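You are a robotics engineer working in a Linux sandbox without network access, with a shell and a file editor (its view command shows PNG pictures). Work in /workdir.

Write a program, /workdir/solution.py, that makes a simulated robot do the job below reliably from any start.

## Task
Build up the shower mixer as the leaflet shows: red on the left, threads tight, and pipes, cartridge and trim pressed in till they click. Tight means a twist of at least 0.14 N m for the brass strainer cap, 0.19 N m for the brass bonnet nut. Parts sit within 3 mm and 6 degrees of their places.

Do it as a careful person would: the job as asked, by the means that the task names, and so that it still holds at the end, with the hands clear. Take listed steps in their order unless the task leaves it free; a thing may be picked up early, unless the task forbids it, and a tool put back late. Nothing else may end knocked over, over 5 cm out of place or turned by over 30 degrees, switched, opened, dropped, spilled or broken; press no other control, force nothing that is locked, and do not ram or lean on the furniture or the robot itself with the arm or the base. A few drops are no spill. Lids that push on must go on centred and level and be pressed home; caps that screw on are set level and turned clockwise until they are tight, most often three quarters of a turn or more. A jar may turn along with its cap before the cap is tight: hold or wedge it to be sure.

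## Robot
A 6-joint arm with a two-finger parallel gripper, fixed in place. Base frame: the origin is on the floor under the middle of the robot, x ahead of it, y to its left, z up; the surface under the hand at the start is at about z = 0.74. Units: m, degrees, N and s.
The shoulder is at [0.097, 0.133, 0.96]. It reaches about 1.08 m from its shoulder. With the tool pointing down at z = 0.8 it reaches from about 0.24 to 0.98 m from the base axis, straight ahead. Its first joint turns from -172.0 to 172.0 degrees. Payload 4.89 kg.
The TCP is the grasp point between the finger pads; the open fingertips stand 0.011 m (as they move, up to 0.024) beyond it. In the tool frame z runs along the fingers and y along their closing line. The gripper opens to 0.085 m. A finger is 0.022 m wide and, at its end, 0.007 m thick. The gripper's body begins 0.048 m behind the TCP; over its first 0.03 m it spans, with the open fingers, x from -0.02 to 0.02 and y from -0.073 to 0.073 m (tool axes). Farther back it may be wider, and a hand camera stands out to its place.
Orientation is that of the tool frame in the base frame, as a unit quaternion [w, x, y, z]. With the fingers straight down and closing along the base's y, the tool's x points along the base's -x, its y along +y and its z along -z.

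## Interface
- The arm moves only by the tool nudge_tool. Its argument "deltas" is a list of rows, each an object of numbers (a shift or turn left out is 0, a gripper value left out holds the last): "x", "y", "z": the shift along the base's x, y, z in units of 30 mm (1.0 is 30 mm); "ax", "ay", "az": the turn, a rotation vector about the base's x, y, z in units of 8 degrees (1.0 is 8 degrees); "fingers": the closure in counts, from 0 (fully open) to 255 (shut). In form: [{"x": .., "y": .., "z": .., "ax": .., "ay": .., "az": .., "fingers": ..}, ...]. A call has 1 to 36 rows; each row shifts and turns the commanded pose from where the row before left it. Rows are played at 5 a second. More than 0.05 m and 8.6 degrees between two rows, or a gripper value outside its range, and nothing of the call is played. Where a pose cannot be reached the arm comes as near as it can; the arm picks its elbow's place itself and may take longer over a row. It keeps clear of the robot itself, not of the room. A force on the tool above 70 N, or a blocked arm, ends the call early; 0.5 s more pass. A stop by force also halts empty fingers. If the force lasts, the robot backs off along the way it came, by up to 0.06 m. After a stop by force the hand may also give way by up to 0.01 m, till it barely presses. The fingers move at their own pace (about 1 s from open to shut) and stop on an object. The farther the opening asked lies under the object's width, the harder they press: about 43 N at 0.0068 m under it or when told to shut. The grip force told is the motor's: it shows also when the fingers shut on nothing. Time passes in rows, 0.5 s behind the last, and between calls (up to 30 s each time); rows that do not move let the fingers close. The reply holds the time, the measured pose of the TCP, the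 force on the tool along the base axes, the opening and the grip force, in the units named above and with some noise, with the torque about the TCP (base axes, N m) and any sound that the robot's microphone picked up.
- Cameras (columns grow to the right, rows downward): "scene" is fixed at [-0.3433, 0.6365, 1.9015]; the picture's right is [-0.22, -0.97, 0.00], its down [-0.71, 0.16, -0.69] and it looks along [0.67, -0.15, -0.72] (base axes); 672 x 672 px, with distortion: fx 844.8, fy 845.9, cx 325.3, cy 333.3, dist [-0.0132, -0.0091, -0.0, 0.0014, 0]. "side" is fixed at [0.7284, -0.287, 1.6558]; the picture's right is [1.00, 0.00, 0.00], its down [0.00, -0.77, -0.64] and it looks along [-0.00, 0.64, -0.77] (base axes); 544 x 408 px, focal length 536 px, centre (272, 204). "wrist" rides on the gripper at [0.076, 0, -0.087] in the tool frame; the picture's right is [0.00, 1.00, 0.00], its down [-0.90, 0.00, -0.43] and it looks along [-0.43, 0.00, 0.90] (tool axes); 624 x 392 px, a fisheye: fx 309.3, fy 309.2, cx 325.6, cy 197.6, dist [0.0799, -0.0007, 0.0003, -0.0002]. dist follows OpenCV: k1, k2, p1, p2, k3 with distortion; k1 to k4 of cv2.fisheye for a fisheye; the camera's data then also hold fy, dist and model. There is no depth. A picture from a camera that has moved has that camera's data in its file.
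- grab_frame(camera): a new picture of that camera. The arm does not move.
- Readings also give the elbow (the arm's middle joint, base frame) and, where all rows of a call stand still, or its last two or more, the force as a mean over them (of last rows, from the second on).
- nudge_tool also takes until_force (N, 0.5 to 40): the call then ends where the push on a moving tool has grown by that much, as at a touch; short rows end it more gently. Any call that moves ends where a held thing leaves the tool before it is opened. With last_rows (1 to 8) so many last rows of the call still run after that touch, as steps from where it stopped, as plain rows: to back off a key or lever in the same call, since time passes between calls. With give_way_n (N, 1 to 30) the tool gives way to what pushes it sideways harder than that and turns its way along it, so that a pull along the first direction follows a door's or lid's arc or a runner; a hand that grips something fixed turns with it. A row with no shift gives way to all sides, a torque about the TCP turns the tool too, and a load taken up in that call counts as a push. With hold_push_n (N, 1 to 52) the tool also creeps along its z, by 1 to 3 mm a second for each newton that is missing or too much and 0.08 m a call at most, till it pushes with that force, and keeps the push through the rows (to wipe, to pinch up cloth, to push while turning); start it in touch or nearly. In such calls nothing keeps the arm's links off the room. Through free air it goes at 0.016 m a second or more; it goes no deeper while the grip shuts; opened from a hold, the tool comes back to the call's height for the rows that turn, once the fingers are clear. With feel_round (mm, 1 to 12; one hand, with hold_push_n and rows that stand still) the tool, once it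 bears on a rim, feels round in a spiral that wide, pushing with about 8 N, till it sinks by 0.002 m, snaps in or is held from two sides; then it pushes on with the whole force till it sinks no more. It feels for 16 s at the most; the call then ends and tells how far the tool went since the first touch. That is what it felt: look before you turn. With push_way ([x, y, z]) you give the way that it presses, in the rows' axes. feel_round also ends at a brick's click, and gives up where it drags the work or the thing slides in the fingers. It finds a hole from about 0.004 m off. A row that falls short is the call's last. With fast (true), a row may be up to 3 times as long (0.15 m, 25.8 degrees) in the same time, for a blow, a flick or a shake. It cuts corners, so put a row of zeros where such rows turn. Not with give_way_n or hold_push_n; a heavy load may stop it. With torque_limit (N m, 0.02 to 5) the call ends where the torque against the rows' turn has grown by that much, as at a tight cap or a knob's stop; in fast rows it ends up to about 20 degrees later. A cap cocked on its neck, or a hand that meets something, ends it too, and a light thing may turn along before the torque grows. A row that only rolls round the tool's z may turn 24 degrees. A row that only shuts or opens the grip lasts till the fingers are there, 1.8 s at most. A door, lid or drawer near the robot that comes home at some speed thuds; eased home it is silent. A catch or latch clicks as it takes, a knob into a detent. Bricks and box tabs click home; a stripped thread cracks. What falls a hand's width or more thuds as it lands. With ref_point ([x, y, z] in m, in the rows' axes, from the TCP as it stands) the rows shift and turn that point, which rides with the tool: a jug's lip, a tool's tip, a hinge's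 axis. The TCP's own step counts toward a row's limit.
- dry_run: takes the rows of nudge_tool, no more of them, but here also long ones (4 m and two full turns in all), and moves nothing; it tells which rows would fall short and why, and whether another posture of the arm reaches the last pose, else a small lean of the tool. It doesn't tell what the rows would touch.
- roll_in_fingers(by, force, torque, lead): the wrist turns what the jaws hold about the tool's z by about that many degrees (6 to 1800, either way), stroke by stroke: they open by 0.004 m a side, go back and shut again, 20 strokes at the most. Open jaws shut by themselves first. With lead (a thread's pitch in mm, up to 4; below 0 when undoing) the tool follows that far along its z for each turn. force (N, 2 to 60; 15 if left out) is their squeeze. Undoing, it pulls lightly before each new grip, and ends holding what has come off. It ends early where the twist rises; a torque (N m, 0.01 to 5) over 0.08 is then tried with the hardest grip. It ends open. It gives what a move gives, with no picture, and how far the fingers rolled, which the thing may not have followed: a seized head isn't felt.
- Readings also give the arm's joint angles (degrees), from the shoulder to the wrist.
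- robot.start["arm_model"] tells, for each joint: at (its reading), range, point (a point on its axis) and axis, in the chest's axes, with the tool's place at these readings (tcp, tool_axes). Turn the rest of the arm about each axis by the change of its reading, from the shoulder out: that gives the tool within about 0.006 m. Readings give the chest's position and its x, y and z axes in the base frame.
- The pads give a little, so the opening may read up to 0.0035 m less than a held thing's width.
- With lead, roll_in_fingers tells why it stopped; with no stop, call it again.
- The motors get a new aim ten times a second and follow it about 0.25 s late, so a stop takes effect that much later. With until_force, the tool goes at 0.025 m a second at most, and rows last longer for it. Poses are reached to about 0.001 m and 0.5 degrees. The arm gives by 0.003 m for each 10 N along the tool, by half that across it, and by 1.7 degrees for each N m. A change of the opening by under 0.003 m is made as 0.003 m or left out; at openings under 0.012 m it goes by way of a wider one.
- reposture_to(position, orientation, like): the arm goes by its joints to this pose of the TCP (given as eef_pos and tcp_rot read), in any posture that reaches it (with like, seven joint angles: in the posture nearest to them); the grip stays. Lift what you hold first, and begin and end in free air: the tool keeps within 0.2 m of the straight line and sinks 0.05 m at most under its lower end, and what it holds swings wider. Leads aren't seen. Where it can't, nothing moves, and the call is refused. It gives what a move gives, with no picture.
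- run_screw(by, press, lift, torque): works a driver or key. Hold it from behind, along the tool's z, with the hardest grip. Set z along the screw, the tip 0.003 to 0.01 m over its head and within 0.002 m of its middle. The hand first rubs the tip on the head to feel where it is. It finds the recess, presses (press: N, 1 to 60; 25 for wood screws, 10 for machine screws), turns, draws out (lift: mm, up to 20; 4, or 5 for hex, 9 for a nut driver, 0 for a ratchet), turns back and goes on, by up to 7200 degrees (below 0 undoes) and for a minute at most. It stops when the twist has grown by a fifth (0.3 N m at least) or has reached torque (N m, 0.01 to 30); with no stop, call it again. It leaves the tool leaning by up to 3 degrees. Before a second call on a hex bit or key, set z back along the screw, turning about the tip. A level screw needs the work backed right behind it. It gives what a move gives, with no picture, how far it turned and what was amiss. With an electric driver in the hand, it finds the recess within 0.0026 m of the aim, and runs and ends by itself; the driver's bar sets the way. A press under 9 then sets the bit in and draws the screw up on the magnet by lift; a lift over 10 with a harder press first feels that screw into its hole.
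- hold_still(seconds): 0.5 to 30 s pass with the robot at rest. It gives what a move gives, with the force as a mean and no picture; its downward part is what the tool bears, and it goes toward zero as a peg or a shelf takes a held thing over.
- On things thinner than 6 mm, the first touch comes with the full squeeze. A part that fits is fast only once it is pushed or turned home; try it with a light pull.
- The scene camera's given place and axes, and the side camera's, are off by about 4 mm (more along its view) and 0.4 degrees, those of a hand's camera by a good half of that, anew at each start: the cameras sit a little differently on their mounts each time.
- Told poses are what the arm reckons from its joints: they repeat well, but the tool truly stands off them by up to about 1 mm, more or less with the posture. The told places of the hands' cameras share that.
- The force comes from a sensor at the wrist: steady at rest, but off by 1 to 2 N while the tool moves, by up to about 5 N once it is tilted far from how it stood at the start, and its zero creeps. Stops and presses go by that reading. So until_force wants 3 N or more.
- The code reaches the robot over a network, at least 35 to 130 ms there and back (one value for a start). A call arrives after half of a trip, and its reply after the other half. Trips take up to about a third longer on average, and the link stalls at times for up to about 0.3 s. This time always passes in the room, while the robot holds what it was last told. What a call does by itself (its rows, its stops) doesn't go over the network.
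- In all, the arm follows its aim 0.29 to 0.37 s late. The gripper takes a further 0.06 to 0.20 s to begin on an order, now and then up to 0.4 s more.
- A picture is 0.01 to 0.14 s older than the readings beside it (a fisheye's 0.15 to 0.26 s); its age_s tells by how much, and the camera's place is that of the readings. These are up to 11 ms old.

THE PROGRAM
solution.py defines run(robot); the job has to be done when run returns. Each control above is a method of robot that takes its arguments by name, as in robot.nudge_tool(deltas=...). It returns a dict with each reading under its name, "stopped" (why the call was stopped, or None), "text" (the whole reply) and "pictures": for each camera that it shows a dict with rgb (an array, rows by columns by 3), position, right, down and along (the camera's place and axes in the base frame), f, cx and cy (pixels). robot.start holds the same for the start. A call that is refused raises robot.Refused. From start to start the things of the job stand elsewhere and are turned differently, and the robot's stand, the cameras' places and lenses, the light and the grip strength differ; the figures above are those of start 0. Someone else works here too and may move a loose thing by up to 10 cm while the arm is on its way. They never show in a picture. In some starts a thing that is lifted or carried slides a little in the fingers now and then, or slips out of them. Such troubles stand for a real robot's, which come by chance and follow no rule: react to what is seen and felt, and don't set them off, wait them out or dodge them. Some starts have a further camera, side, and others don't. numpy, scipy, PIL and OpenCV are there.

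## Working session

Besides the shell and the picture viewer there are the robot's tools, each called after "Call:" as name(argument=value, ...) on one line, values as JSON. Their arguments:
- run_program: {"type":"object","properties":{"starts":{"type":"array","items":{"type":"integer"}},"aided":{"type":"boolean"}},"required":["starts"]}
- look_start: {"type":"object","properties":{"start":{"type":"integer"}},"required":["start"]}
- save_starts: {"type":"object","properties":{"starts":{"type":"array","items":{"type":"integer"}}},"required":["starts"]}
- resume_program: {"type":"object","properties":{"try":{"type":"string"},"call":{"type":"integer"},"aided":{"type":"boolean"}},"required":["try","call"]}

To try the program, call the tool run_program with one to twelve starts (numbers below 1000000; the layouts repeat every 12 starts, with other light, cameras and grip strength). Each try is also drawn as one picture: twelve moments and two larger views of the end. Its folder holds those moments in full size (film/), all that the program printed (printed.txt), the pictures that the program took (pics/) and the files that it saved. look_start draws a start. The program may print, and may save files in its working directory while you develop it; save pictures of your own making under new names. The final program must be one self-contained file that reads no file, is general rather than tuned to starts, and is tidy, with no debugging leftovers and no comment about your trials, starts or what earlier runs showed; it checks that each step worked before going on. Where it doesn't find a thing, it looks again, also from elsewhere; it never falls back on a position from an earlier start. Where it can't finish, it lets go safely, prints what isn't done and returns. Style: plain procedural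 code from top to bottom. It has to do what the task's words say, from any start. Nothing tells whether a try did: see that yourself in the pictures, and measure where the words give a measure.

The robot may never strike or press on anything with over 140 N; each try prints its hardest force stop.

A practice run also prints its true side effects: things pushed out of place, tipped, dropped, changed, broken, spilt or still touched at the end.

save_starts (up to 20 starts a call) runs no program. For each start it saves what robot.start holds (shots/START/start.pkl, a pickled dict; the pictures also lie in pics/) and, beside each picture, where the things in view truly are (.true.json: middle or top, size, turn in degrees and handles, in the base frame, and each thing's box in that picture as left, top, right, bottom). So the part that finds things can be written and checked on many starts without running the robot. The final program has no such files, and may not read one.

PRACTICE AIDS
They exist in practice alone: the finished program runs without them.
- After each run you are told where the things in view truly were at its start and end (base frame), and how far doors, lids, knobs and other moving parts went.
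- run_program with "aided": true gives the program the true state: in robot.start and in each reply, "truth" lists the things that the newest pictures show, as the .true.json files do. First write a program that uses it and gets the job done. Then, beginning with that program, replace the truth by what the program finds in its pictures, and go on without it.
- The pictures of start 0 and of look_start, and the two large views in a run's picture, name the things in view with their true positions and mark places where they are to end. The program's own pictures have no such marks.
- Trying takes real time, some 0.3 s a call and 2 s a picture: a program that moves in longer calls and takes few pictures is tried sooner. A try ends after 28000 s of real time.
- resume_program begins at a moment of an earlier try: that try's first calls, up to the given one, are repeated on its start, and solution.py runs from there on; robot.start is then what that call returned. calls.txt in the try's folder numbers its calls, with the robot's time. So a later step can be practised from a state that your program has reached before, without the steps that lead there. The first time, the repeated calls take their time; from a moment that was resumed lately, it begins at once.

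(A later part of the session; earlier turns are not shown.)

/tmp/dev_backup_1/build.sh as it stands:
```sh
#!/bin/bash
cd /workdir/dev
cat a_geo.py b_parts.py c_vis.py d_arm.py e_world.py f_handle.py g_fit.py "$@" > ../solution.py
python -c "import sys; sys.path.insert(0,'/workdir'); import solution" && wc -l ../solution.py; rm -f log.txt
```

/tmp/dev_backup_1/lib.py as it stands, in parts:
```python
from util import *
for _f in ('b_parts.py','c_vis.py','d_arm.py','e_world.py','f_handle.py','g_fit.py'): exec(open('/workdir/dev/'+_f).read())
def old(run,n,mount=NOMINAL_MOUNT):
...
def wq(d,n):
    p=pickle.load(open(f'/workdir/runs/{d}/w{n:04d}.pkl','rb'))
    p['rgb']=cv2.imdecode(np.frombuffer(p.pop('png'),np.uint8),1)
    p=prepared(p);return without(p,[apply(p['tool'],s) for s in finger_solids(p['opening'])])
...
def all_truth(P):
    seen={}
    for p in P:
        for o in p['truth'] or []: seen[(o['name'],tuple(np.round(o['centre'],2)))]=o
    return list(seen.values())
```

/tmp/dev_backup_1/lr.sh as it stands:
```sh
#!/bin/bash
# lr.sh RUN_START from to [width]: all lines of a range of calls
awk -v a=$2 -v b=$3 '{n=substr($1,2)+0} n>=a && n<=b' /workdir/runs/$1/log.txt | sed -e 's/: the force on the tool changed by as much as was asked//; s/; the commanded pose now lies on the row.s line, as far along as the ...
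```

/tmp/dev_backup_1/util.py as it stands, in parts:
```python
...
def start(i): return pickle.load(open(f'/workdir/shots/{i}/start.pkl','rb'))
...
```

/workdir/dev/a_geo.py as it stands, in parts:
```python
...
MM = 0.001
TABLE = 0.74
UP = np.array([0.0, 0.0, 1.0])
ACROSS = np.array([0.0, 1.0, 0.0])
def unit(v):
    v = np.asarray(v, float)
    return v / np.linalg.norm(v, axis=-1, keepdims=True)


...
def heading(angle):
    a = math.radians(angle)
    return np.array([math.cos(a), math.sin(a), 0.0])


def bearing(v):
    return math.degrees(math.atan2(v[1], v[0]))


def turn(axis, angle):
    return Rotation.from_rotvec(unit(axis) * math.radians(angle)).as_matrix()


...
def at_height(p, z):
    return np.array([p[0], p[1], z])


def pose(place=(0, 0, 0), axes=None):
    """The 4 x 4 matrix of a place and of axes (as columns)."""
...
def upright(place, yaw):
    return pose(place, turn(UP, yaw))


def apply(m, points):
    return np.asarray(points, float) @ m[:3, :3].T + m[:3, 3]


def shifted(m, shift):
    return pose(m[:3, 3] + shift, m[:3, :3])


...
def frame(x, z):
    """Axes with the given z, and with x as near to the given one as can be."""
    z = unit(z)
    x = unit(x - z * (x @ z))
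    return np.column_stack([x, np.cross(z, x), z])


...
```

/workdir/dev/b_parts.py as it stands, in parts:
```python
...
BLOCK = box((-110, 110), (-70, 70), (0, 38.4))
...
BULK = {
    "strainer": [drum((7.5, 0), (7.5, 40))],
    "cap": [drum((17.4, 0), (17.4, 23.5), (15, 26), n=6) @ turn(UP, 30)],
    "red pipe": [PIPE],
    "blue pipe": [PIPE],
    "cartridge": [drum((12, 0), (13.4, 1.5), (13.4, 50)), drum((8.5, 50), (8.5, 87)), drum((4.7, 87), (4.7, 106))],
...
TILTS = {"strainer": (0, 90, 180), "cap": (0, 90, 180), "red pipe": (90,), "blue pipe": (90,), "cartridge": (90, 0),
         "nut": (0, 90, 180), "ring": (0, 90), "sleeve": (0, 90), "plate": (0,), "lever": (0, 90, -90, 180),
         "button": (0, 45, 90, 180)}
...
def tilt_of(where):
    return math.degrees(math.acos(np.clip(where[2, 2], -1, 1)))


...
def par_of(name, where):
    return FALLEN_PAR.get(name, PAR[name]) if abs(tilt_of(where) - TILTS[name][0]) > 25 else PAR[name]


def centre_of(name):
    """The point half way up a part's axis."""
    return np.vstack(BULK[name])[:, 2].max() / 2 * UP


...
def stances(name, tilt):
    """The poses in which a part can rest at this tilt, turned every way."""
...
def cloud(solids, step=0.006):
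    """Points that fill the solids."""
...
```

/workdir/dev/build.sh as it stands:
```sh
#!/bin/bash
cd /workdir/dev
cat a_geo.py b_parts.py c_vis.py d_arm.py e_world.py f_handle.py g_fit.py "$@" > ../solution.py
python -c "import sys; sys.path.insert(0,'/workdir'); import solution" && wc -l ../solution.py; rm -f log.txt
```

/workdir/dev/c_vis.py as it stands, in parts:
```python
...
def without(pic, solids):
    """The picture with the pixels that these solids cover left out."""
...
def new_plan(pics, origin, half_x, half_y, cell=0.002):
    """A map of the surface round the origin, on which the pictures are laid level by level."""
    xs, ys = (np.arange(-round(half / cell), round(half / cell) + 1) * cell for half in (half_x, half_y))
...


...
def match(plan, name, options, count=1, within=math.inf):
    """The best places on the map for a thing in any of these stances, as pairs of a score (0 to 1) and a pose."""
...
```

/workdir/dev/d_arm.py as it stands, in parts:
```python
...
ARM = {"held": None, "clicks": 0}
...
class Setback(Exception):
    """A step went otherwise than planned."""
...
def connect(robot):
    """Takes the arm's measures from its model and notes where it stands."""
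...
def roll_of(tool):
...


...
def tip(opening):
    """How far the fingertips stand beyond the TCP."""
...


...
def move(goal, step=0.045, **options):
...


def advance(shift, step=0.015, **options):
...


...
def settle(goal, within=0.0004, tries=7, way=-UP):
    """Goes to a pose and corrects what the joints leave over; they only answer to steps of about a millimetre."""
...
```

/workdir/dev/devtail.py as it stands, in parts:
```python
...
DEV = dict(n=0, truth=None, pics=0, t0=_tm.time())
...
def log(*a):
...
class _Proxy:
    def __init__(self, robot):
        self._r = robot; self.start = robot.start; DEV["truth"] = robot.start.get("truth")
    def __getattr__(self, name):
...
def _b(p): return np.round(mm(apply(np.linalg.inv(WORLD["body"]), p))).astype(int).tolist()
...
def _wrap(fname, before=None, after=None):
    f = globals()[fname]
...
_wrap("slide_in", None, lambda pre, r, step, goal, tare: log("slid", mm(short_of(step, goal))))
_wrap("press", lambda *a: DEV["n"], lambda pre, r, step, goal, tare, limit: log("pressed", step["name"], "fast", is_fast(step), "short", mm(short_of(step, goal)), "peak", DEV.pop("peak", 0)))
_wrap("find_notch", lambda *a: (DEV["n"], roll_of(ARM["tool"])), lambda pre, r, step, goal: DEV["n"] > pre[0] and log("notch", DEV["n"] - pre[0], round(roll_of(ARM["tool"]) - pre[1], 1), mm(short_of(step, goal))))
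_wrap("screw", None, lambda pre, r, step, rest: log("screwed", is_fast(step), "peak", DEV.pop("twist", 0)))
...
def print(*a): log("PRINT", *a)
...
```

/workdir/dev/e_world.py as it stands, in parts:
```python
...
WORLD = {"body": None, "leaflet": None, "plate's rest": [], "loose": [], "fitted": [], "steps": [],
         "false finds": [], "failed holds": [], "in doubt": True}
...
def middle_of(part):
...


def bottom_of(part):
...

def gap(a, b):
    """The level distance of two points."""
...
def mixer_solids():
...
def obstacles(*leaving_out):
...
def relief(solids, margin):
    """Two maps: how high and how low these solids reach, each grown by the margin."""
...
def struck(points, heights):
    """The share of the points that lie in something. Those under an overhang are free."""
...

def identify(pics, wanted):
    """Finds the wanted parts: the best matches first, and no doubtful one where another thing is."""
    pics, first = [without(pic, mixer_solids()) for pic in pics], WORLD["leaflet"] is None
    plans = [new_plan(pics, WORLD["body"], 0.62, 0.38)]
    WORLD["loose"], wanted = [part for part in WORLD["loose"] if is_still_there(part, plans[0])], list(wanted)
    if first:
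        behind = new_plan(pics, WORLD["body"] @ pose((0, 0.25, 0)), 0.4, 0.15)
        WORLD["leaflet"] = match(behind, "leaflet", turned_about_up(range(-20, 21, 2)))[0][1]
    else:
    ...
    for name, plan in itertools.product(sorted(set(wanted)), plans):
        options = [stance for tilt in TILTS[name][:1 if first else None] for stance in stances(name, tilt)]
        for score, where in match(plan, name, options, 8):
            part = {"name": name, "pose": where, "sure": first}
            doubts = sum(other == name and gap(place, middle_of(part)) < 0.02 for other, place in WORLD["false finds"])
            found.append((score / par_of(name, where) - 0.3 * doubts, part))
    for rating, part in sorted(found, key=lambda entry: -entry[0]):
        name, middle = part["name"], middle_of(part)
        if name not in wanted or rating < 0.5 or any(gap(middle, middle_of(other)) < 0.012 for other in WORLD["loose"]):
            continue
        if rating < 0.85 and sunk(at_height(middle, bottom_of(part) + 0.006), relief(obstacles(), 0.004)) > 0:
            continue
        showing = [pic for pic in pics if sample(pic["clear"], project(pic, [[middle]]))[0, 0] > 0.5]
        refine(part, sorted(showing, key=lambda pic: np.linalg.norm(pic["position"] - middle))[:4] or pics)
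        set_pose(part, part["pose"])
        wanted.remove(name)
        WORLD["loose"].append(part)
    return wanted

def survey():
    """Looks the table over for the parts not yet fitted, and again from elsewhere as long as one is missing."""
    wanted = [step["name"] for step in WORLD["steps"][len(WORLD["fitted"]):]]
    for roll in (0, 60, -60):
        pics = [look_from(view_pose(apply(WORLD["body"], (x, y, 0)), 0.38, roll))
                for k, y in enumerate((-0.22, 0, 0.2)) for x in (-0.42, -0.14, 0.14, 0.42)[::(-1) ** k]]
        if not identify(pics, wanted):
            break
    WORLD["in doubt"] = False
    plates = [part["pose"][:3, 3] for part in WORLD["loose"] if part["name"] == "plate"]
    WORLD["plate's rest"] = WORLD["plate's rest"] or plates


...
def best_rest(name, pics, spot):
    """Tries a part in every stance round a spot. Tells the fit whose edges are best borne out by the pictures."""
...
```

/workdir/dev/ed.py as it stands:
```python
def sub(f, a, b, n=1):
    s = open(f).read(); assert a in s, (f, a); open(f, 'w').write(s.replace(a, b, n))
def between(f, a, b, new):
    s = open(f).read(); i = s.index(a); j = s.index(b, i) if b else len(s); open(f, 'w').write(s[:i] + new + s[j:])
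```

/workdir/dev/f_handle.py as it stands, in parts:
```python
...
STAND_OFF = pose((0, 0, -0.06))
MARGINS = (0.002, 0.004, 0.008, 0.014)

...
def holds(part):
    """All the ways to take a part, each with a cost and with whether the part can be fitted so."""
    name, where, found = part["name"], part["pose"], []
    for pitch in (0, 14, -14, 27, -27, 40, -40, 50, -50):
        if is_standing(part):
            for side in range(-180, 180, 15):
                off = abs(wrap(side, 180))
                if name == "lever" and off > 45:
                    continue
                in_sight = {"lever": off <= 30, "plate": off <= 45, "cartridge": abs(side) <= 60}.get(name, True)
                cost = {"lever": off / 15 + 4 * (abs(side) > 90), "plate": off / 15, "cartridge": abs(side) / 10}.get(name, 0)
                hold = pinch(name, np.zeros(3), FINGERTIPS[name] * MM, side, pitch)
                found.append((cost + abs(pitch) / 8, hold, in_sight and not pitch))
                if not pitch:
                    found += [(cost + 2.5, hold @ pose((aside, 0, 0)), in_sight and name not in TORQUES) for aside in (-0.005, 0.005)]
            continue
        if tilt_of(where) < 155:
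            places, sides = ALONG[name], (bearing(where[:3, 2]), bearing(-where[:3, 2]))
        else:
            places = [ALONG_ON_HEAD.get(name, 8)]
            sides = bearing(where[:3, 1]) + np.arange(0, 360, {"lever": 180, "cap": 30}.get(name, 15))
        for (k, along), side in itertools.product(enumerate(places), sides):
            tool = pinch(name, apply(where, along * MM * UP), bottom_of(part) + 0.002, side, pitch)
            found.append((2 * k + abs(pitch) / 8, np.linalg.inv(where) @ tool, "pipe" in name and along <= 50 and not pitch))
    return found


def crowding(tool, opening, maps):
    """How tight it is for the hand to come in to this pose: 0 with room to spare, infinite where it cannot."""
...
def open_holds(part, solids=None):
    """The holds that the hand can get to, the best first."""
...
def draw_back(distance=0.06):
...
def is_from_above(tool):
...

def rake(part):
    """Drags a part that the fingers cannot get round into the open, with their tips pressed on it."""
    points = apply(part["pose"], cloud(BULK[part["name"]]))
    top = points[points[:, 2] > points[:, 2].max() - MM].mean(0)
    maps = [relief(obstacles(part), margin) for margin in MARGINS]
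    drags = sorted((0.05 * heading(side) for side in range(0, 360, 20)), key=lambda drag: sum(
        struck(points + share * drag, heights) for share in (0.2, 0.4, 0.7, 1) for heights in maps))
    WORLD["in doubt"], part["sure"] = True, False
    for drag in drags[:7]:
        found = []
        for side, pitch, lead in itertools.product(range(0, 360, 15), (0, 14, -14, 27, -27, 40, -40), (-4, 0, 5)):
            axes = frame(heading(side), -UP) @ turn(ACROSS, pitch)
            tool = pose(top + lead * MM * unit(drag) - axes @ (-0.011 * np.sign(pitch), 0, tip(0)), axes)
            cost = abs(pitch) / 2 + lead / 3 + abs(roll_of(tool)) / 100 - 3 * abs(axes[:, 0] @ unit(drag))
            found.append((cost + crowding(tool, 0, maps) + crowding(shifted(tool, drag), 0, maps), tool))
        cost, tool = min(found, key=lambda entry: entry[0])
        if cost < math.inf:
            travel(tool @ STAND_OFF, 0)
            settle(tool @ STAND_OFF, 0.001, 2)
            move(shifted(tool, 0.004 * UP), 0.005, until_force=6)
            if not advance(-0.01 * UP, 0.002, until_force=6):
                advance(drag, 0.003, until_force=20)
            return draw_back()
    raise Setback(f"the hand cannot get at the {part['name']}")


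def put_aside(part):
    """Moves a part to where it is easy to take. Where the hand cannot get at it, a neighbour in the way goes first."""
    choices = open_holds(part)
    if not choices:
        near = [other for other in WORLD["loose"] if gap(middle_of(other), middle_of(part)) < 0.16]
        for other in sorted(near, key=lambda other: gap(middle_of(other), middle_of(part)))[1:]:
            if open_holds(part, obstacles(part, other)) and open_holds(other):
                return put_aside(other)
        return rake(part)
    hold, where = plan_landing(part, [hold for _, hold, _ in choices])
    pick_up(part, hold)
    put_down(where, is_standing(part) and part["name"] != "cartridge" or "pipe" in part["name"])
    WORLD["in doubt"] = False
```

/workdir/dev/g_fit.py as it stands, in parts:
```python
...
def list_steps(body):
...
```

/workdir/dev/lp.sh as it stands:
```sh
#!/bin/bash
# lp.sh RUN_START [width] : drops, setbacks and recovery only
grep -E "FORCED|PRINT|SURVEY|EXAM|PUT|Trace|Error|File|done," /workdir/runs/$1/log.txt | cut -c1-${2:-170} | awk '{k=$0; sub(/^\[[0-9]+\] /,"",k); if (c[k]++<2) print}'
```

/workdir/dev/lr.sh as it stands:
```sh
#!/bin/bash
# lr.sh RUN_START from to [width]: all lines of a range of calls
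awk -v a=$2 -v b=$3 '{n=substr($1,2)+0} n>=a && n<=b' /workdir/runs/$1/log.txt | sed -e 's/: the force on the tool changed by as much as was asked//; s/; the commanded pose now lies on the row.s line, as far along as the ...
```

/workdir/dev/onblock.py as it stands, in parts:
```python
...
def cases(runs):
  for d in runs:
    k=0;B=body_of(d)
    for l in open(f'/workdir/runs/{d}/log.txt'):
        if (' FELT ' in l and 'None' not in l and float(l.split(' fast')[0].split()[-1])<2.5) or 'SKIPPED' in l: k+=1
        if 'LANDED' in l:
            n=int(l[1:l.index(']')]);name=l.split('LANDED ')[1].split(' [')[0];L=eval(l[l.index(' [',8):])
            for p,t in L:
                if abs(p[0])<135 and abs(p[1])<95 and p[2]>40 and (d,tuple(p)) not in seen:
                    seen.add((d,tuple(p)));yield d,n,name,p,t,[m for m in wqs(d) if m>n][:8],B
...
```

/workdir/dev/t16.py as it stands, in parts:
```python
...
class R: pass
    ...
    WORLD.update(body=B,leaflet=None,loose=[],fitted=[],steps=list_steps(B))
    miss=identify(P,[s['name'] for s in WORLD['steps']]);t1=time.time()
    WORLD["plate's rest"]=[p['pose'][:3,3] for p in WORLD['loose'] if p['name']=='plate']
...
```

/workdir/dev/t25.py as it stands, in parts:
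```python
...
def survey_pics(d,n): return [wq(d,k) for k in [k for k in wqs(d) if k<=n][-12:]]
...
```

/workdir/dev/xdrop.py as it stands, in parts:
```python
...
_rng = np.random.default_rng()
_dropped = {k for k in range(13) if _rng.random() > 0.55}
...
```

View /workdir/pics/a.png

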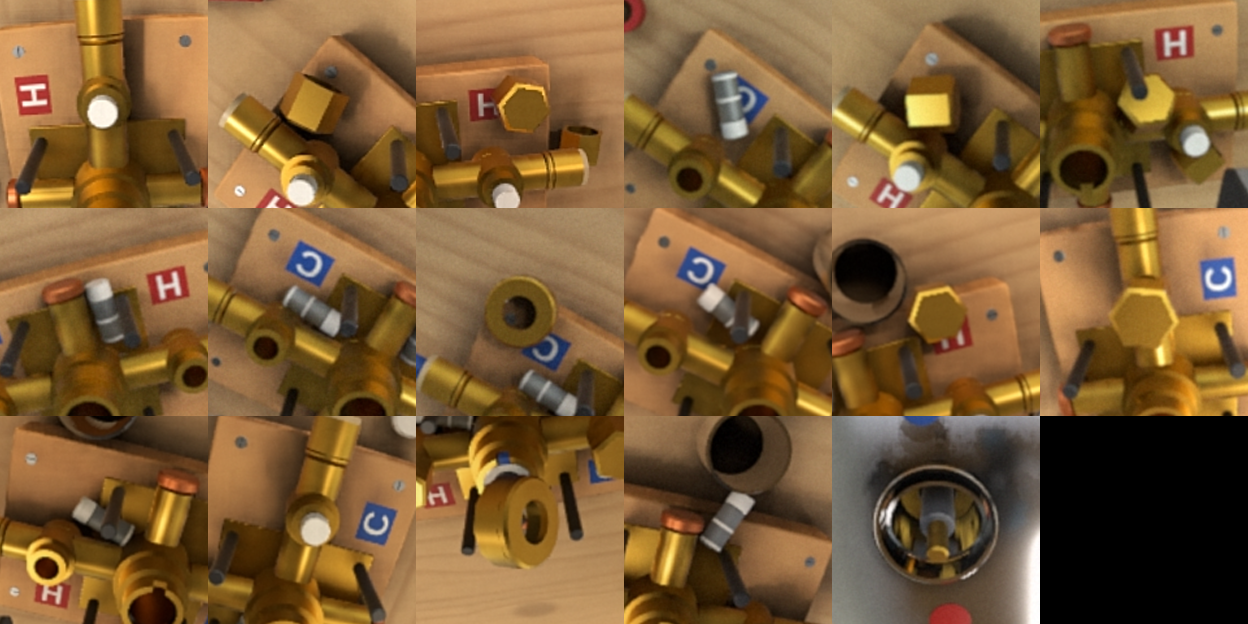

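```bash
cd /workdir/dev; cat > t28.py <<'E'
from onblock import *
for d,n,name,p,t,ns,B in cases(sys.argv[1:]):
    if p[2]>85 or (t==0 and p[2]==72): continue
    c=apply(B,np.array(p)*MM);WORLD.update(body=B,loose=[],fitted=[],steps=list_steps(B))
    tr=all_truth([wq(d,m) for m in ns])
    WORLD['fitted']=[s for s in WORLD['steps'] if any(np.linalg.norm(o['centre']-middle_of(s))<0.005 for o in tr)]
    P=[without(wq(d,m),mixer_solids()) for m in ns];out=[]
    later=[int(l[1:l.index(']')]) for l in open(f'/workdir/runs/{d}/log.txt') if 'SURVEY' in l and int(l[1:l.index(']')])>n+40]
    sets=[P[::2],P]+([[without(q,mixer_solids()) for q in survey_pics(d,later[0])]] if later else [])
    for Q in sets:
        plan=new_plan(Q,shifted(B,BLOCK[-1,2]*UP),*BLOCK[-1,:2]+0.01)
        res=match(plan,name,[s for t_ in TILTS[name] for s in stances(name,t_)],3)
        out.append(' '.join(f"{sc/par_of(name,w):.2f}@{1000*gap(apply(w,centre_of(name)),c):.0f}" for sc,w in res))
    f=best_rest(name,P[::2],at_height(c,TABLE+BLOCK[-1,2]));o=min(tr,key=lambda o:np.linalg.norm(o['centre']-c))
    print(d[-2:],name,p,t,'|',' | '.join(out),f"| q {f['quality']:.2f} tilt {tilt_of(f['pose']):.0f}",(1000*(apply(f['pose'],centre_of(name))-c)).round().astype(int).tolist(),flush=True)
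E
(python t28.py 021_start5{1,2,3,5} > /tmp/a.txt 2>&1 &  python t28.py 021_start5{4,7,8} > /tmp/b.txt 2>&1; wait); cat /tmp/a.txt /tmp/b.txt
```

```text
51 cap [-91, 33, 54] 86 | 1.18@1 0.58@13 0.50@13 | 1.17@1 0.49@13 0.44@13 | 1.04@1 0.55@13 0.54@13 | q 0.75 tilt 90 [1, 0, -1]
52 cap [-85, -48, 51] 0 | 1.15@1 0.45@14 0.43@14 | 1.14@1 0.43@14 0.43@14 | 1.05@1 0.47@15 0.44@13 | q 0.76 tilt 0 [0, 0, 0]
53 strainer [72, -40, 46] 90 | 0.82@0 0.72@14 0.46@25 | 0.85@0 0.63@14 0.47@23 | 0.79@2 0.64@16 0.55@16 | q 0.62 tilt 90 [-1, 1, 0]
53 cap [-76, 34, 54] 87 | 1.09@2 0.48@13 0.46@16 | 1.04@0 0.45@14 0.43@14 | 1.08@2 0.74@68 0.56@16 | q 0.79 tilt 86 [-1, 0, 0]
53 cap [-39, -21, 73] 40 | 1.11@65 0.87@10 0.49@79 | 1.05@66 0.99@6 0.49@15 | 1.08@65 0.74@11 0.56@64 | q 0.37 tilt 90 [-10, -3, -20]
55 strainer [39, -32, 48] 91 | 0.81@14 0.60@2 0.49@16 | 0.75@16 0.63@1 0.50@15 | 0.81@16 0.61@9 0.48@26 | q 0.94 tilt 90 [0, -1, 0]
55 cap [-59, -66, 51] 0 | 0.95@2 0.44@16 0.44@12 | 0.91@4 0.47@10 0.36@14 | 0.88@2 0.40@12 0.38@16 | q 0.56 tilt 0 [0, 0, 0]
54 strainer [-21, -42, 48] 90 | 0.70@14 0.48@13 0.44@28 | 0.69@14 0.44@5 0.44@21 | 0.66@18 0.47@64 0.46@85 | q 0.87 tilt 88 [0, 0, 0]
54 strainer [50, -21, 48] 82 | 0.69@80 0.50@8 0.50@10 | 0.68@80 0.50@76 0.46@10 | 0.66@82 0.47@10 0.46@13 | q 0.96 tilt 81 [-2, 0, 0]
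54 nut [90, -61, 47] 0 | 0.93@1 0.69@13 0.60@16 | 0.92@1 0.65@13 0.54@15 | q 0.63 tilt 0 [-1, 0, 0]
57 strainer [-39, 25, 48] 90 | 0.60@14 0.53@6 0.39@19 | 0.60@14 0.54@6 0.43@157 | 0.52@15 0.47@1 0.43@16 | q 0.93 tilt 90 [-1, -1, 0]
58 strainer [29, 69, 46] 99 | 0.75@128 0.54@122 0.47@1 | 0.46@1 0.43@118 0.26@13 | 0.47@1 0.36@13 0.27@18 | q 0.87 tilt 99 [-1, 0, 0]
```

```bash
cd /workdir/dev; python - <<'E'
from ed import *
sub('e_world.py','def identify(pics, wanted):','def identify(pics, wanted, least):')
sub('e_world.py','rating < 0.5 or any','rating < least or any')
sub('e_world.py','bottom_of(part) + 0.006), relief','bottom_of(part) + 0.01), relief')
sub('e_world.py','for roll in (0, 60, -60):','for roll, least in ((0, 0.5), (60, 0.45), (-60, 0.4)):')
sub('e_world.py','if not identify(pics, wanted):','if not identify(pics, wanted, least):')
sub('t16.py',"for s in WORLD['steps']])","for s in WORLD['steps']],0.5)")
E
cat > t29.py <<'E'
from onblock import *
import time
exec(open('/workdir/dev/lib.py').read())
r=R();r.start=start(0);connect(r)
class Raked(Exception): pass
def travel(goal,opening=None): raise Raked(round(math.degrees(math.acos(min(1,-goal[2,2])))))
for d,n,name,p,t,ns,B in cases(sys.argv[1:]):
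    if p[2]>70: continue
    c=apply(B,np.array(p)*MM);WORLD.update(body=B,loose=[],fitted=[],steps=list_steps(B),leaflet=B@pose((0,.25,0)))
    WORLD['fitted']=WORLD['steps'][:{'strainer':0,'cap':2,'nut':7}[name]]
    P=[without(wq(d,m),mixer_solids()) for m in ns[::2]]
    part=dict(name=name,pose=best_rest(name,P,at_height(c,TABLE+BLOCK[-1,2]))['pose'],sure=True);WORLD['loose']=[part]
    H=open_holds(part)
    if H: res=f'hold c{H[0][0]:.0f} n{len(H)}'
    else:
        try: rake(part)
        except Raked as e: res=f'rake t{e}'
        except Setback: res='none'
    print(d[-2:],name,p,t,res,flush=True)
E
(python t29.py 021_start5{1,2,3,5} > /tmp/a.txt 2>&1 &  python t29.py 021_start5{4,7,8} > /tmp/b.txt 2>&1; wait); cat /tmp/a.txt /tmp/b.txt
```

```text
51 cap [-91, 33, 54] 86 rake t0
52 cap [-85, -48, 51] 0 hold c4 n82
53 strainer [72, -40, 46] 90 rake t0
53 cap [-76, 34, 54] 87 rake t0
55 strainer [39, -32, 48] 91 none
55 cap [-59, -66, 51] 0 hold c2 n89
54 strainer [-21, -42, 48] 90 rake t27
54 strainer [50, -21, 48] 82 none
54 nut [90, -61, 47] 0 hold c5 n85
57 strainer [-39, 25, 48] 90 none
58 strainer [29, 69, 46] 99 hold c11 n2
```

```bash
cd /workdir/dev; python - <<'E'
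from ed import *
between('f_handle.py','def rake(','def put_aside','''def rake(part):
    """Drags a part that the fingers cannot get round into the open, with their tips pressed on it."""
    points = apply(part["pose"], cloud(BULK[part["name"]]))
    maps = [relief(obstacles(part), margin) for margin in MARGINS]
    drags = sorted((0.05 * heading(side) for side in range(0, 360, 20)), key=lambda drag: sum(
        struck(points + share * drag, heights) for share in (0.2, 0.4, 0.7, 1) for heights in maps))
    ridge = points[points[:, 2] > points[:, 2].max() - 0.002]
    WORLD["in doubt"], part["sure"] = True, False
    for drag in drags[:7]:
        found, foremost = [], ridge[np.argmax(ridge @ drag)]
        spots = [ridge.mean(0) - 0.08 * drag, ridge.mean(0) + 0.1 * drag, 0.8 * foremost + 0.2 * ridge.mean(0)]
        for side, pitch, (k, spot) in itertools.product(range(0, 360, 15), PITCHES, enumerate(spots)):
            axes = frame(heading(side), -UP) @ turn(ACROSS, pitch)
            tool = pose(spot - axes @ (-0.011 * np.sign(pitch), 0, tip(0)), axes)
            cost = abs(pitch) / 2 + 3 * k + abs(roll_of(tool)) / 100 - 3 * abs(axes[:, 0] @ unit(drag))
            found.append((cost + crowding(tool, 0, maps) + crowding(shifted(tool, drag), 0, maps), tool))
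        cost, tool = min(found, key=lambda entry: entry[0])
        if cost < math.inf:
            travel(tool @ STAND_OFF, 0)
            settle(tool @ STAND_OFF, 0.001, 2)
            move(shifted(tool, 0.004 * UP), 0.005, until_force=6)
            if not advance(-0.01 * UP, 0.002, until_force=6):
                advance(drag, 0.003, until_force=20)
            return draw_back()
    raise Setback(f"the hand cannot get at the {part['name']}")


''')
sub('f_handle.py','for pitch in (0, 14, -14, 27, -27, 40, -40, 50, -50):','for pitch in PITCHES:')
sub('f_handle.py','MARGINS = (','PITCHES = (0, 14, -14, 27, -27, 40, -40, 50, -50)\nMARGINS = (')
E
(python t29.py 021_start5{1,2,3,5} > /tmp/a.txt 2>&1 &  python t29.py 021_start5{4,7,8} > /tmp/b.txt 2>&1; wait); cat /tmp/a.txt /tmp/b.txt | grep -v hold
```

```text
51 cap [-91, 33, 54] 86 rake t0
53 strainer [72, -40, 46] 90 rake t0
53 cap [-76, 34, 54] 87 rake t0
55 strainer [39, -32, 48] 91 rake t40
54 strainer [-21, -42, 48] 90 none
54 strainer [50, -21, 48] 82 none
57 strainer [-39, 25, 48] 90 rake t27
```

```bash
cd /workdir/dev; cat > xrake.py <<'E'

# practice: rake some parts once, take one pipe the wrong way round, misjudge the lug
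_dropped.clear(); _dropped.update(k for k in range(13) if k < 6 or _rng.random() > 0.5)
_raked = set(n for n in BULK if n in ("plate", "sleeve", "lever", "strainer") or _rng.random() > 0.35)
_fetch = fetch
def fetch(step):
    if step["name"] not in _raked and not WORLD["in doubt"]:
        _raked.add(step["name"]); part = next(p for p in WORLD["loose"] if p["name"] == step["name"])
        try: rake(part)
        except Setback as e: log("PRINT", e)
    return _fetch(step)
_wrap("rake", lambda part: log("RAKE", part["name"], _b(middle_of(part)), round(tilt_of(part["pose"])), round(bearing(part["pose"][:3, 2]) - bearing(WORLD["body"][:3, 0]))))
_flip = [_rng.choice(["red pipe", "blue pipe", "none"])]
_pick_up = pick_up
def pick_up(part, hold):
    if part["name"] in _flip and is_from_above(part["pose"] @ hold) and not DEV.get("flipping"):
        _flip.clear(); log("FLIP", part["name"]); _pick_up(part, hold); ARM["held"]["reversed"] = True
        raise Setback("practice flip")
    return _pick_up(part, hold)
_find_lug = find_lug
def find_lug(part, pics):
    _find_lug(part, pics); DEV["lug off"] = float(_rng.choice([-11, -7, 7, 11]))
_check_grip = check_grip
def check_grip():
    _check_grip()
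    if ARM["held"]["name"] == "cartridge" and DEV.get("lug off"):
        log("LUG OFF", DEV["lug off"]); ARM["held"]["grip"] = ARM["held"]["grip"] @ upright((0, 0, 0), DEV.pop("lug off"))
E
sed -i 's/_wrap("find_notch", lambda \*a: (DEV\["n"\], roll_of(ARM\["tool"\])), lambda pre, r, step, goal:/_wrap("find_notch", lambda *a: (DEV["n"], roll_of(ARM["tool"])), lambda pre, r, step, goal, tare:/' devtail.py
sed -i 's/^_wrap("press", lambda \*a: DEV\["n"\], lambda pre, r, step, goal, tare, limit: log/_wrap("press", lambda *a: DEV["n"], lambda pre, r, step, goal, tare, limit: limit != 22 and log/' devtail.py
sed -i 's/FORCED|PRINT/FORCED|RAKE|FLIP|LUG|notch|PRINT/' lp.sh
./build.sh devtail.py xdrop.py xrake.py
```

```text
1613 ../solution.py
```

Call:
run_program(starts=[59,60,61,62,63,64], aided=true)

```text
start 59: the program ran to its end; ended at 873 s after 432 calls; force stops 0; side effects: none; picture: runs/022_start59/film.png
truly, at the start (base frame, m): inlet strainer middle [0.363, 0.731, 0.76], turned -135.0 degrees; inlet strainer middle [0.786, 0.331, 0.76], turned 36.0 degrees; red limit ring middle [0.692, 0.159, 0.746], turned 154.0 degrees; chrome sleeve middle [0.599, 0.347, 0.77], turned -4.0 degrees; red supply pipe middle [0.432, 0.644, 0.748], turned -121.0 degrees; brass strainer cap middle [0.468, 0.406, 0.753], turned -48.0 degrees; blue supply pipe middle [0.873, 0.406, 0.748], turned -112.0 degrees; brass strainer cap middle [0.955, 0.492, 0.753], turned -50.0 degrees; valve cartridge middle [0.261, 0.812, 0.753], turned -16.0 degrees; brass bonnet nut middle [0.78, 0.194, 0.749], turned 43.0 degrees; chrome trim plate middle [0.41, 0.905, 0.759], turned -140.0 degrees; shower lever middle [0.788, 0.485, 0.755], turned 121.0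 degrees; white lever button middle [0.696, 0.509, 0.748], turned 62.0 degrees
truly, at the end (base frame, m): inlet strainer middle [0.526, 0.549, 0.812], turned -154.0 degrees; inlet strainer middle [0.62, 0.456, 0.812], turned 49.0 degrees; red limit ring middle [0.692, 0.159, 0.746], turned 154.0 degrees; chrome sleeve middle [0.599, 0.347, 0.77], turned -4.0 degrees; red supply pipe middle [0.467, 0.608, 0.796], turned 54.0 degrees; brass strainer cap middle [0.526, 0.549, 0.825], turned 109.0 degrees; blue supply pipe middle [0.678, 0.397, 0.796], turned -152.0 degrees; brass strainer cap middle [0.619, 0.456, 0.825], turned 98.0 degrees; valve cartridge middle [0.574, 0.504, 0.845], turned -49.0 degrees; brass bonnet nut middle [0.76, 0.231, 0.749], turned 71.0 degrees; chrome trim plate middle [0.41, 0.905, 0.759], turned -140.0 degrees; shower lever middle [0.788, 0.485, 0.755], turned 121.0 degrees; white lever button middle [0.696, 0.509, 0.748], turned 62.0 degrees
DEV CRASH TypeError('catching classes that do not inherit from BaseException is not allowed')

start 60: the program ran to its end; ended at 511 s after 231 calls; force stops 0; side effects: wj stub cold is still touched; picture: runs/022_start60/film.png
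truly, at the start (base frame, m): inlet strainer middle [0.629, 0.655, 0.76], turned -142.0 degrees; inlet strainer middle [0.872, 0.458, 0.76], turned 33.0 degrees; red limit ring middle [0.944, 0.335, 0.746], turned -66.0 degrees; chrome sleeve middle [1.013, 0.161, 0.77], turned -12.0 degrees; red supply pipe middle [0.505, 0.609, 0.748], turned -143.0 degrees; brass strainer cap middle [0.472, 0.525, 0.753], turned -36.0 degrees; blue supply pipe middle [0.674, 0.308, 0.748], turned -96.0 degrees; brass strainer cap middle [0.793, 0.22, 0.753], turned -72.0 degrees; valve cartridge middle [0.322, 0.585, 0.753], turned -24.0 degrees; brass bonnet nut middle [0.836, 0.405, 0.749], turned -102.0 degrees; chrome trim plate middle [0.478, 0.875, 0.758], turned 33.0 degrees; shower lever middle [1.045, 0.243, 0.755], turned 51.0 degrees; white lever button middle [0.917, 0.154, 0.748], turned -174.0 degrees
truly, at the end (base frame, m): inlet strainer middle [0.561, 0.513, 0.812], turned -147.0 degrees; inlet strainer middle [0.655, 0.42, 0.812], turned 24.0 degrees; red limit ring middle [0.944, 0.335, 0.746], turned -66.0 degrees; chrome sleeve middle [1.013, 0.161, 0.77], turned -12.0 degrees; red supply pipe middle [0.503, 0.572, 0.796], turned -138.0 degrees; brass strainer cap middle [0.561, 0.513, 0.825], turned 177.0 degrees; blue supply pipe middle [0.674, 0.308, 0.755], turned -31.0 degrees; brass strainer cap middle [0.655, 0.42, 0.825], turned 98.0 degrees; valve cartridge middle [0.322, 0.585, 0.753], turned -24.0 degrees; brass bonnet nut middle [0.836, 0.405, 0.749], turned -102.0 degrees; chrome trim plate middle [0.478, 0.875, 0.758], turned 33.0 degrees; shower lever middle [1.045, 0.243, 0.755], turned 51.0 degrees; white lever button middle [0.917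, 0.154, 0.748], turned -174.0 degrees; leaflet middle [0.837, 0.68, 0.873], turned -47.0 degrees
DEV CRASH TypeError('catching classes that do not inherit from BaseException is not allowed')

start 61: the program ran to its end; ended at 422 s after 188 calls; force stops 0; side effects: wj stub hot is still touched; picture: runs/022_start61/film.png
truly, at the start (base frame, m): inlet strainer middle [0.511, 0.608, 0.76], turned 45.0 degrees; inlet strainer middle [0.476, 0.376, 0.76], turned 93.0 degrees; red limit ring middle [0.808, 0.48, 0.746], turned 100.0 degrees; chrome sleeve middle [0.828, 0.171, 0.77], turned 147.0 degrees; red supply pipe middle [0.379, 0.691, 0.748], turned -115.0 degrees; brass strainer cap middle [0.636, 0.514, 0.753], turned 119.0 degrees; blue supply pipe middle [0.794, 0.35, 0.748], turned -171.0 degrees; brass strainer cap middle [0.404, 0.462, 0.753], turned 153.0 degrees; valve cartridge middle [0.312, 0.632, 0.753], turned -100.0 degrees; brass bonnet nut middle [0.614, 0.265, 0.749], turned 139.0 degrees; chrome trim plate middle [0.402, 0.778, 0.763], turned 53.0 degrees; shower lever middle [0.872, 0.398, 0.755], turned -116.0 degrees; white lever button middle [0.683, 0.485, 0.748], turned -59.0 degrees
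truly, at the end (base frame, m): inlet strainer middle [0.491, 0.514, 0.812], turned 40.0 degrees; inlet strainer middle [0.584, 0.419, 0.812], turned 92.0 degrees; red limit ring middle [0.808, 0.48, 0.746], turned 100.0 degrees; chrome sleeve middle [0.828, 0.171, 0.77], turned 147.0 degrees; red supply pipe middle [0.379, 0.69, 0.756], turned -118.0 degrees; brass strainer cap middle [0.584, 0.42, 0.825], turned -83.0 degrees; blue supply pipe middle [0.794, 0.35, 0.748], turned -171.0 degrees; brass strainer cap middle [0.491, 0.513, 0.825], turned -44.0 degrees; valve cartridge middle [0.312, 0.632, 0.753], turned -100.0 degrees; brass bonnet nut middle [0.614, 0.265, 0.749], turned 139.0 degrees; chrome trim plate middle [0.113, 0.664, 0.75], turned 60.0 degrees; shower lever middle [0.872, 0.398, 0.755], turned -116.0 degrees; white lever button middle [0.683, 0.485, 0.748], turned -59.0 degrees; trim plate rest middle [0.407, 0.822, 0.746], turned -25.0 degrees; leaflet middle [0.766, 0.73, 0.873], turned -47.0 degrees
DEV CRASH TypeError('catching classes that do not inherit from BaseException is not allowed')

start 62: the program ran to its end; ended at 770 s after 383 calls; force stops 0; side effects: none; picture: runs/022_start62/film.png
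truly, at the start (base frame, m): inlet strainer middle [0.308, 0.689, 0.76], turned 116.0 degrees; inlet strainer middle [0.687, 0.506, 0.76], turned -26.0 degrees; red limit ring middle [0.727, 0.378, 0.746], turned -46.0 degrees; chrome sleeve middle [0.854, 0.163, 0.77], turned 170.0 degrees; red supply pipe middle [0.346, 0.599, 0.748], turned -130.0 degrees; brass strainer cap middle [0.5, 0.642, 0.753], turned 40.0 degrees; blue supply pipe middle [0.606, 0.335, 0.748], turned -151.0 degrees; brass strainer cap middle [0.819, 0.416, 0.753], turned -38.0 degrees; valve cartridge middle [0.202, 0.797, 0.753], turned -28.0 degrees; brass bonnet nut middle [0.414, 0.444, 0.749], turned -67.0 degrees; chrome trim plate middle [0.39, 0.932, 0.758], turned 123.0 degrees; shower lever middle [0.708, 0.264, 0.755], turned -66.0 degrees; white lever button middle [0.876, 0.403, 0.748], turned 32.0 degrees
truly, at the end (base frame, m): inlet strainer middle [0.62, 0.455, 0.812], turned 84.0 degrees; red limit ring middle [0.729, 0.177, 0.746], turned -61.0 degrees; chrome sleeve middle [0.854, 0.163, 0.77], turned 170.0 degrees; red supply pipe middle [0.467, 0.608, 0.796], turned -140.0 degrees; brass strainer cap middle [0.526, 0.549, 0.825], turned -161.0 degrees; blue supply pipe middle [0.678, 0.397, 0.796], turned -140.0 degrees; brass strainer cap middle [0.619, 0.455, 0.825], turned 128.0 degrees; valve cartridge middle [0.574, 0.504, 0.845], turned -49.0 degrees; brass bonnet nut middle [0.449, 0.448, 0.749], turned -38.0 degrees; chrome trim plate middle [0.39, 0.932, 0.758], turned 123.0 degrees; shower lever middle [0.708, 0.264, 0.755], turned -66.0 degrees; white lever button middle [0.876, 0.403, 0.748], turned 32.0 degrees; trim plate rest middle [0.451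, 0.86, 0.746], turned -41.0 degrees; leaflet middle [0.803, 0.737, 0.873], turned -50.0 degrees
DEV CRASH TypeError('catching classes that do not inherit from BaseException is not allowed')

start 63: the program ran to its end; ended at 92 s after 40 calls; force stops 0; side effects: none; picture: runs/022_start63/film.png
truly, at the start (base frame, m): inlet strainer middle [0.26, 0.744, 0.76], turned -57.0 degrees; inlet strainer middle [0.616, 0.606, 0.76], turned 131.0 degrees; red limit ring middle [0.712, 0.228, 0.746], turned -165.0 degrees; chrome sleeve middle [0.774, 0.474, 0.77], turned 119.0 degrees; red supply pipe middle [0.347, 0.708, 0.748], turned -101.0 degrees; brass strainer cap middle [0.387, 0.448, 0.753], turned 135.0 degrees; blue supply pipe middle [0.615, 0.443, 0.748], turned -171.0 degrees; brass strainer cap middle [0.67, 0.501, 0.753], turned -180.0 degrees; valve cartridge middle [0.153, 0.682, 0.753], turned 117.0 degrees; brass bonnet nut middle [0.552, 0.289, 0.749], turned 169.0 degrees; chrome trim plate middle [0.306, 0.986, 0.759], turned -65.0 degrees; shower lever middle [0.519, 0.147, 0.755], turned -1.0 degrees; white lever button middle [0.541, 0.631, 0.748], turned 21.0 degrees
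truly, at the end (base frame, m): inlet strainer middle [0.26, 0.744, 0.76], turned -57.0 degrees; inlet strainer middle [0.563, 0.596, 0.761], turned 124.0 degrees; red limit ring middle [0.712, 0.228, 0.746], turned -165.0 degrees; chrome sleeve middle [0.774, 0.474, 0.77], turned 119.0 degrees; red supply pipe middle [0.347, 0.708, 0.748], turned -101.0 degrees; brass strainer cap middle [0.387, 0.448, 0.753], turned 135.0 degrees; blue supply pipe middle [0.615, 0.443, 0.748], turned -171.0 degrees; brass strainer cap middle [0.67, 0.501, 0.753], turned -180.0 degrees; valve cartridge middle [0.153, 0.682, 0.753], turned 117.0 degrees; brass bonnet nut middle [0.552, 0.289, 0.749], turned 169.0 degrees; chrome trim plate middle [0.306, 0.986, 0.759], turned -65.0 degrees; shower lever middle [0.519, 0.147, 0.755], turned -1.0 degrees; white lever button middle [0.541, 0.631, 0.748], turned 21.0 degrees; leaflet middle [0.69, 0.786, 0.873], turned -44.0 degrees; trim plate rest middle [0.332, 0.893, 0.746], turned -34.0 degrees
DEV CRASH TypeError('catching classes that do not inherit from BaseException is not allowed')

start 64: the program ran to its end; ended at 449 s after 200 calls; force stops 0; side effects: wj stub cold is still touched; picture: runs/022_start64/film.png
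truly, at the start (base frame, m): inlet strainer middle [0.363, 0.478, 0.76], turned 13.0 degrees; inlet strainer middle [0.676, 0.616, 0.76], turned 165.0 degrees; red limit ring middle [0.74, 0.324, 0.746], turned 8.0 degrees; chrome sleeve middle [0.501, 0.422, 0.77], turned 54.0 degrees; red supply pipe middle [0.405, 0.787, 0.748], turned -132.0 degrees; brass strainer cap middle [0.433, 0.674, 0.753], turned -47.0 degrees; blue supply pipe middle [0.712, 0.517, 0.748], turned -131.0 degrees; brass strainer cap middle [0.854, 0.274, 0.753], turned -71.0 degrees; valve cartridge middle [0.158, 0.701, 0.753], turned -146.0 degrees; brass bonnet nut middle [0.628, 0.351, 0.749], turned -72.0 degrees; chrome trim plate middle [0.398, 0.965, 0.757], turned -92.0 degrees; shower lever middle [0.821, 0.41, 0.755], turned -9.0 degrees; white lever button middle [0.599, 0.683, 0.748], turned -59.0 degrees
truly, at the end (base frame, m): inlet strainer middle [0.49, 0.584, 0.812], turned 12.0 degrees; inlet strainer middle [0.584, 0.492, 0.812], turned 162.0 degrees; red limit ring middle [0.74, 0.324, 0.746], turned 8.0 degrees; chrome sleeve middle [0.501, 0.422, 0.77], turned 54.0 degrees; red supply pipe middle [0.432, 0.643, 0.796], turned -145.0 degrees; brass strainer cap middle [0.49, 0.584, 0.825], turned 65.0 degrees; blue supply pipe middle [0.712, 0.517, 0.756], turned -96.0 degrees; brass strainer cap middle [0.584, 0.491, 0.825], turned 115.0 degrees; valve cartridge middle [0.158, 0.701, 0.753], turned -146.0 degrees; brass bonnet nut middle [0.628, 0.351, 0.749], turned -72.0 degrees; chrome trim plate middle [0.398, 0.965, 0.757], turned -92.0 degrees; shower lever middle [0.821, 0.41, 0.755], turned -9.0 degrees; white lever button middle [0.599, 0.683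, 0.748], turned -59.0 degrees; leaflet middle [0.781, 0.782, 0.873], turned -45.0 degrees
DEV CRASH TypeError('catching classes that do not inherit from BaseException is not allowed')
```

```bash
cd /workdir/dev; sed -i 's/self._r = robot; self.start = robot.start;/self._r = robot; self.Refused = robot.Refused; self.start = robot.start;/' devtail.py; for s in 59 60 61 62 63 64; do echo == $s; ./lp.sh 022_start$s 140 | grep -v -E "File|Trace|TypeError|done|found \[\] \[\]"; grep -E "^[a-z_.]*Setback" ../runs/022_start$s/log.txt; done; ./lr.sh 022_start63 33 40 260
```

```text
== 59
[133] PUT [280, 40, 0] tilt 0
[219] RAKE blue pipe [280, 144, 8] 90 203
[248] SURVEY missing [] found [('blue pipe', [280, 144, 8], 90)] []
[256] EXAM blue pipe [296, 159, 8] tilt 90 q 0.71 true-own [-0.6, -0.1, -0.5] tilt 90
[265] PUT [345, 44, 8] tilt 90
[306] PUT [-458, -98, 13] tilt 90
[320] EXAM cartridge [-420, -60, 13] tilt 90 q 0.69 true-own [-0.5, 2.0, 0.4] tilt 90
[327] PUT [-440, -100, 0] tilt 0
[341] EXAM cartridge [-438, -74, 53] tilt 0 q 0.55 true-own [-1.2, 1.1, 0.0] tilt 0 dyaw -60.5
[353] LUG OFF -11.0
[392] notch 16 11.2 -0.5
[431] FORCED DROP nut at [336, -66, 53]
== 60
[61] PUT [240, -120, 0] tilt 0
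[223] FLIP blue pipe
== 61
[175] PUT [-440, -160, 0] tilt 0
[181] FLIP red pipe
== 62
[209] PUT [340, -120, 0] tilt 0
[255] PUT [-478, -137, 13] tilt 90
[270] EXAM cartridge [-440, -100, 13] tilt 90 q 0.63 true-own [-0.7, 2.1, 0.4] tilt 90
[279] PUT [-440, -140, 0] tilt 0
[293] EXAM cartridge [-440, -140, 53] tilt 0 q 0.53 true-own [-1.2, 1.6, 0.0] tilt 0 dyaw -51.2
[307] LUG OFF -11.0
[347] notch 15 10.9 0.7
[382] FORCED DROP nut at [-57, -123, 76]
== 63
== 64
[193] FLIP blue pipe
[33]  n15 t 79.8 [56.9,154.0,114.1] F [-0.2,0.3,0.1] Mz 0.0 op 25.9 0.0 q7 -7.0
[34]    pic 34
[34] refine strainer q 0.97 moved 0.2mm 0.0deg true-own [-0.5,-0.0,-0.0] tilt 0
[35]  n2 t 81.1 [57.1,154.0,114.3] F [-0.1,0.1,0.2] Mz 0.0 op 25.9 0.1 q7 -7.0
[36]  n3 t 82.5 [56.5,153.7,115.3] F [-0.0,0.1,0.6] Mz 0.01 op 25.9 0.0 q7 -6.5
[37]  n13 until_force=7 t 85.8 [56.2,154.1,55.3] F [-0.2,0.1,0.3] Mz 0.02 op 25.9 0.0 q7 -6.5
[38]  n2 t 87.6 [56.2,154.1,55.3] F [-0.2,-0.0,0.3] Mz 0.01 op 15.4 63.7 q7 -6.5
[39]  n4 until_force=15 t 89.2 [56.2,153.7,63.0] F [-0.0,0.1,-0.5] Mz -0.01 op 15.4 64.0 q7 -6.5
[40]  n21 t 91.5 [12.5,98.4,139.4] F [-0.1,0.1,-0.1] Mz -0.01 op 0.0 46.0 q7 -6.7 stopped in row 9: the held thing left the tool; the commanded pose is now the measured one
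[40] Traceback (most recent call last):
[40] done,real s 121 sim 91.5
```

```bash
cd /workdir/dev; ./build.sh devtail.py xdrop.py xrake.py
```

```text
1613 ../solution.py
```

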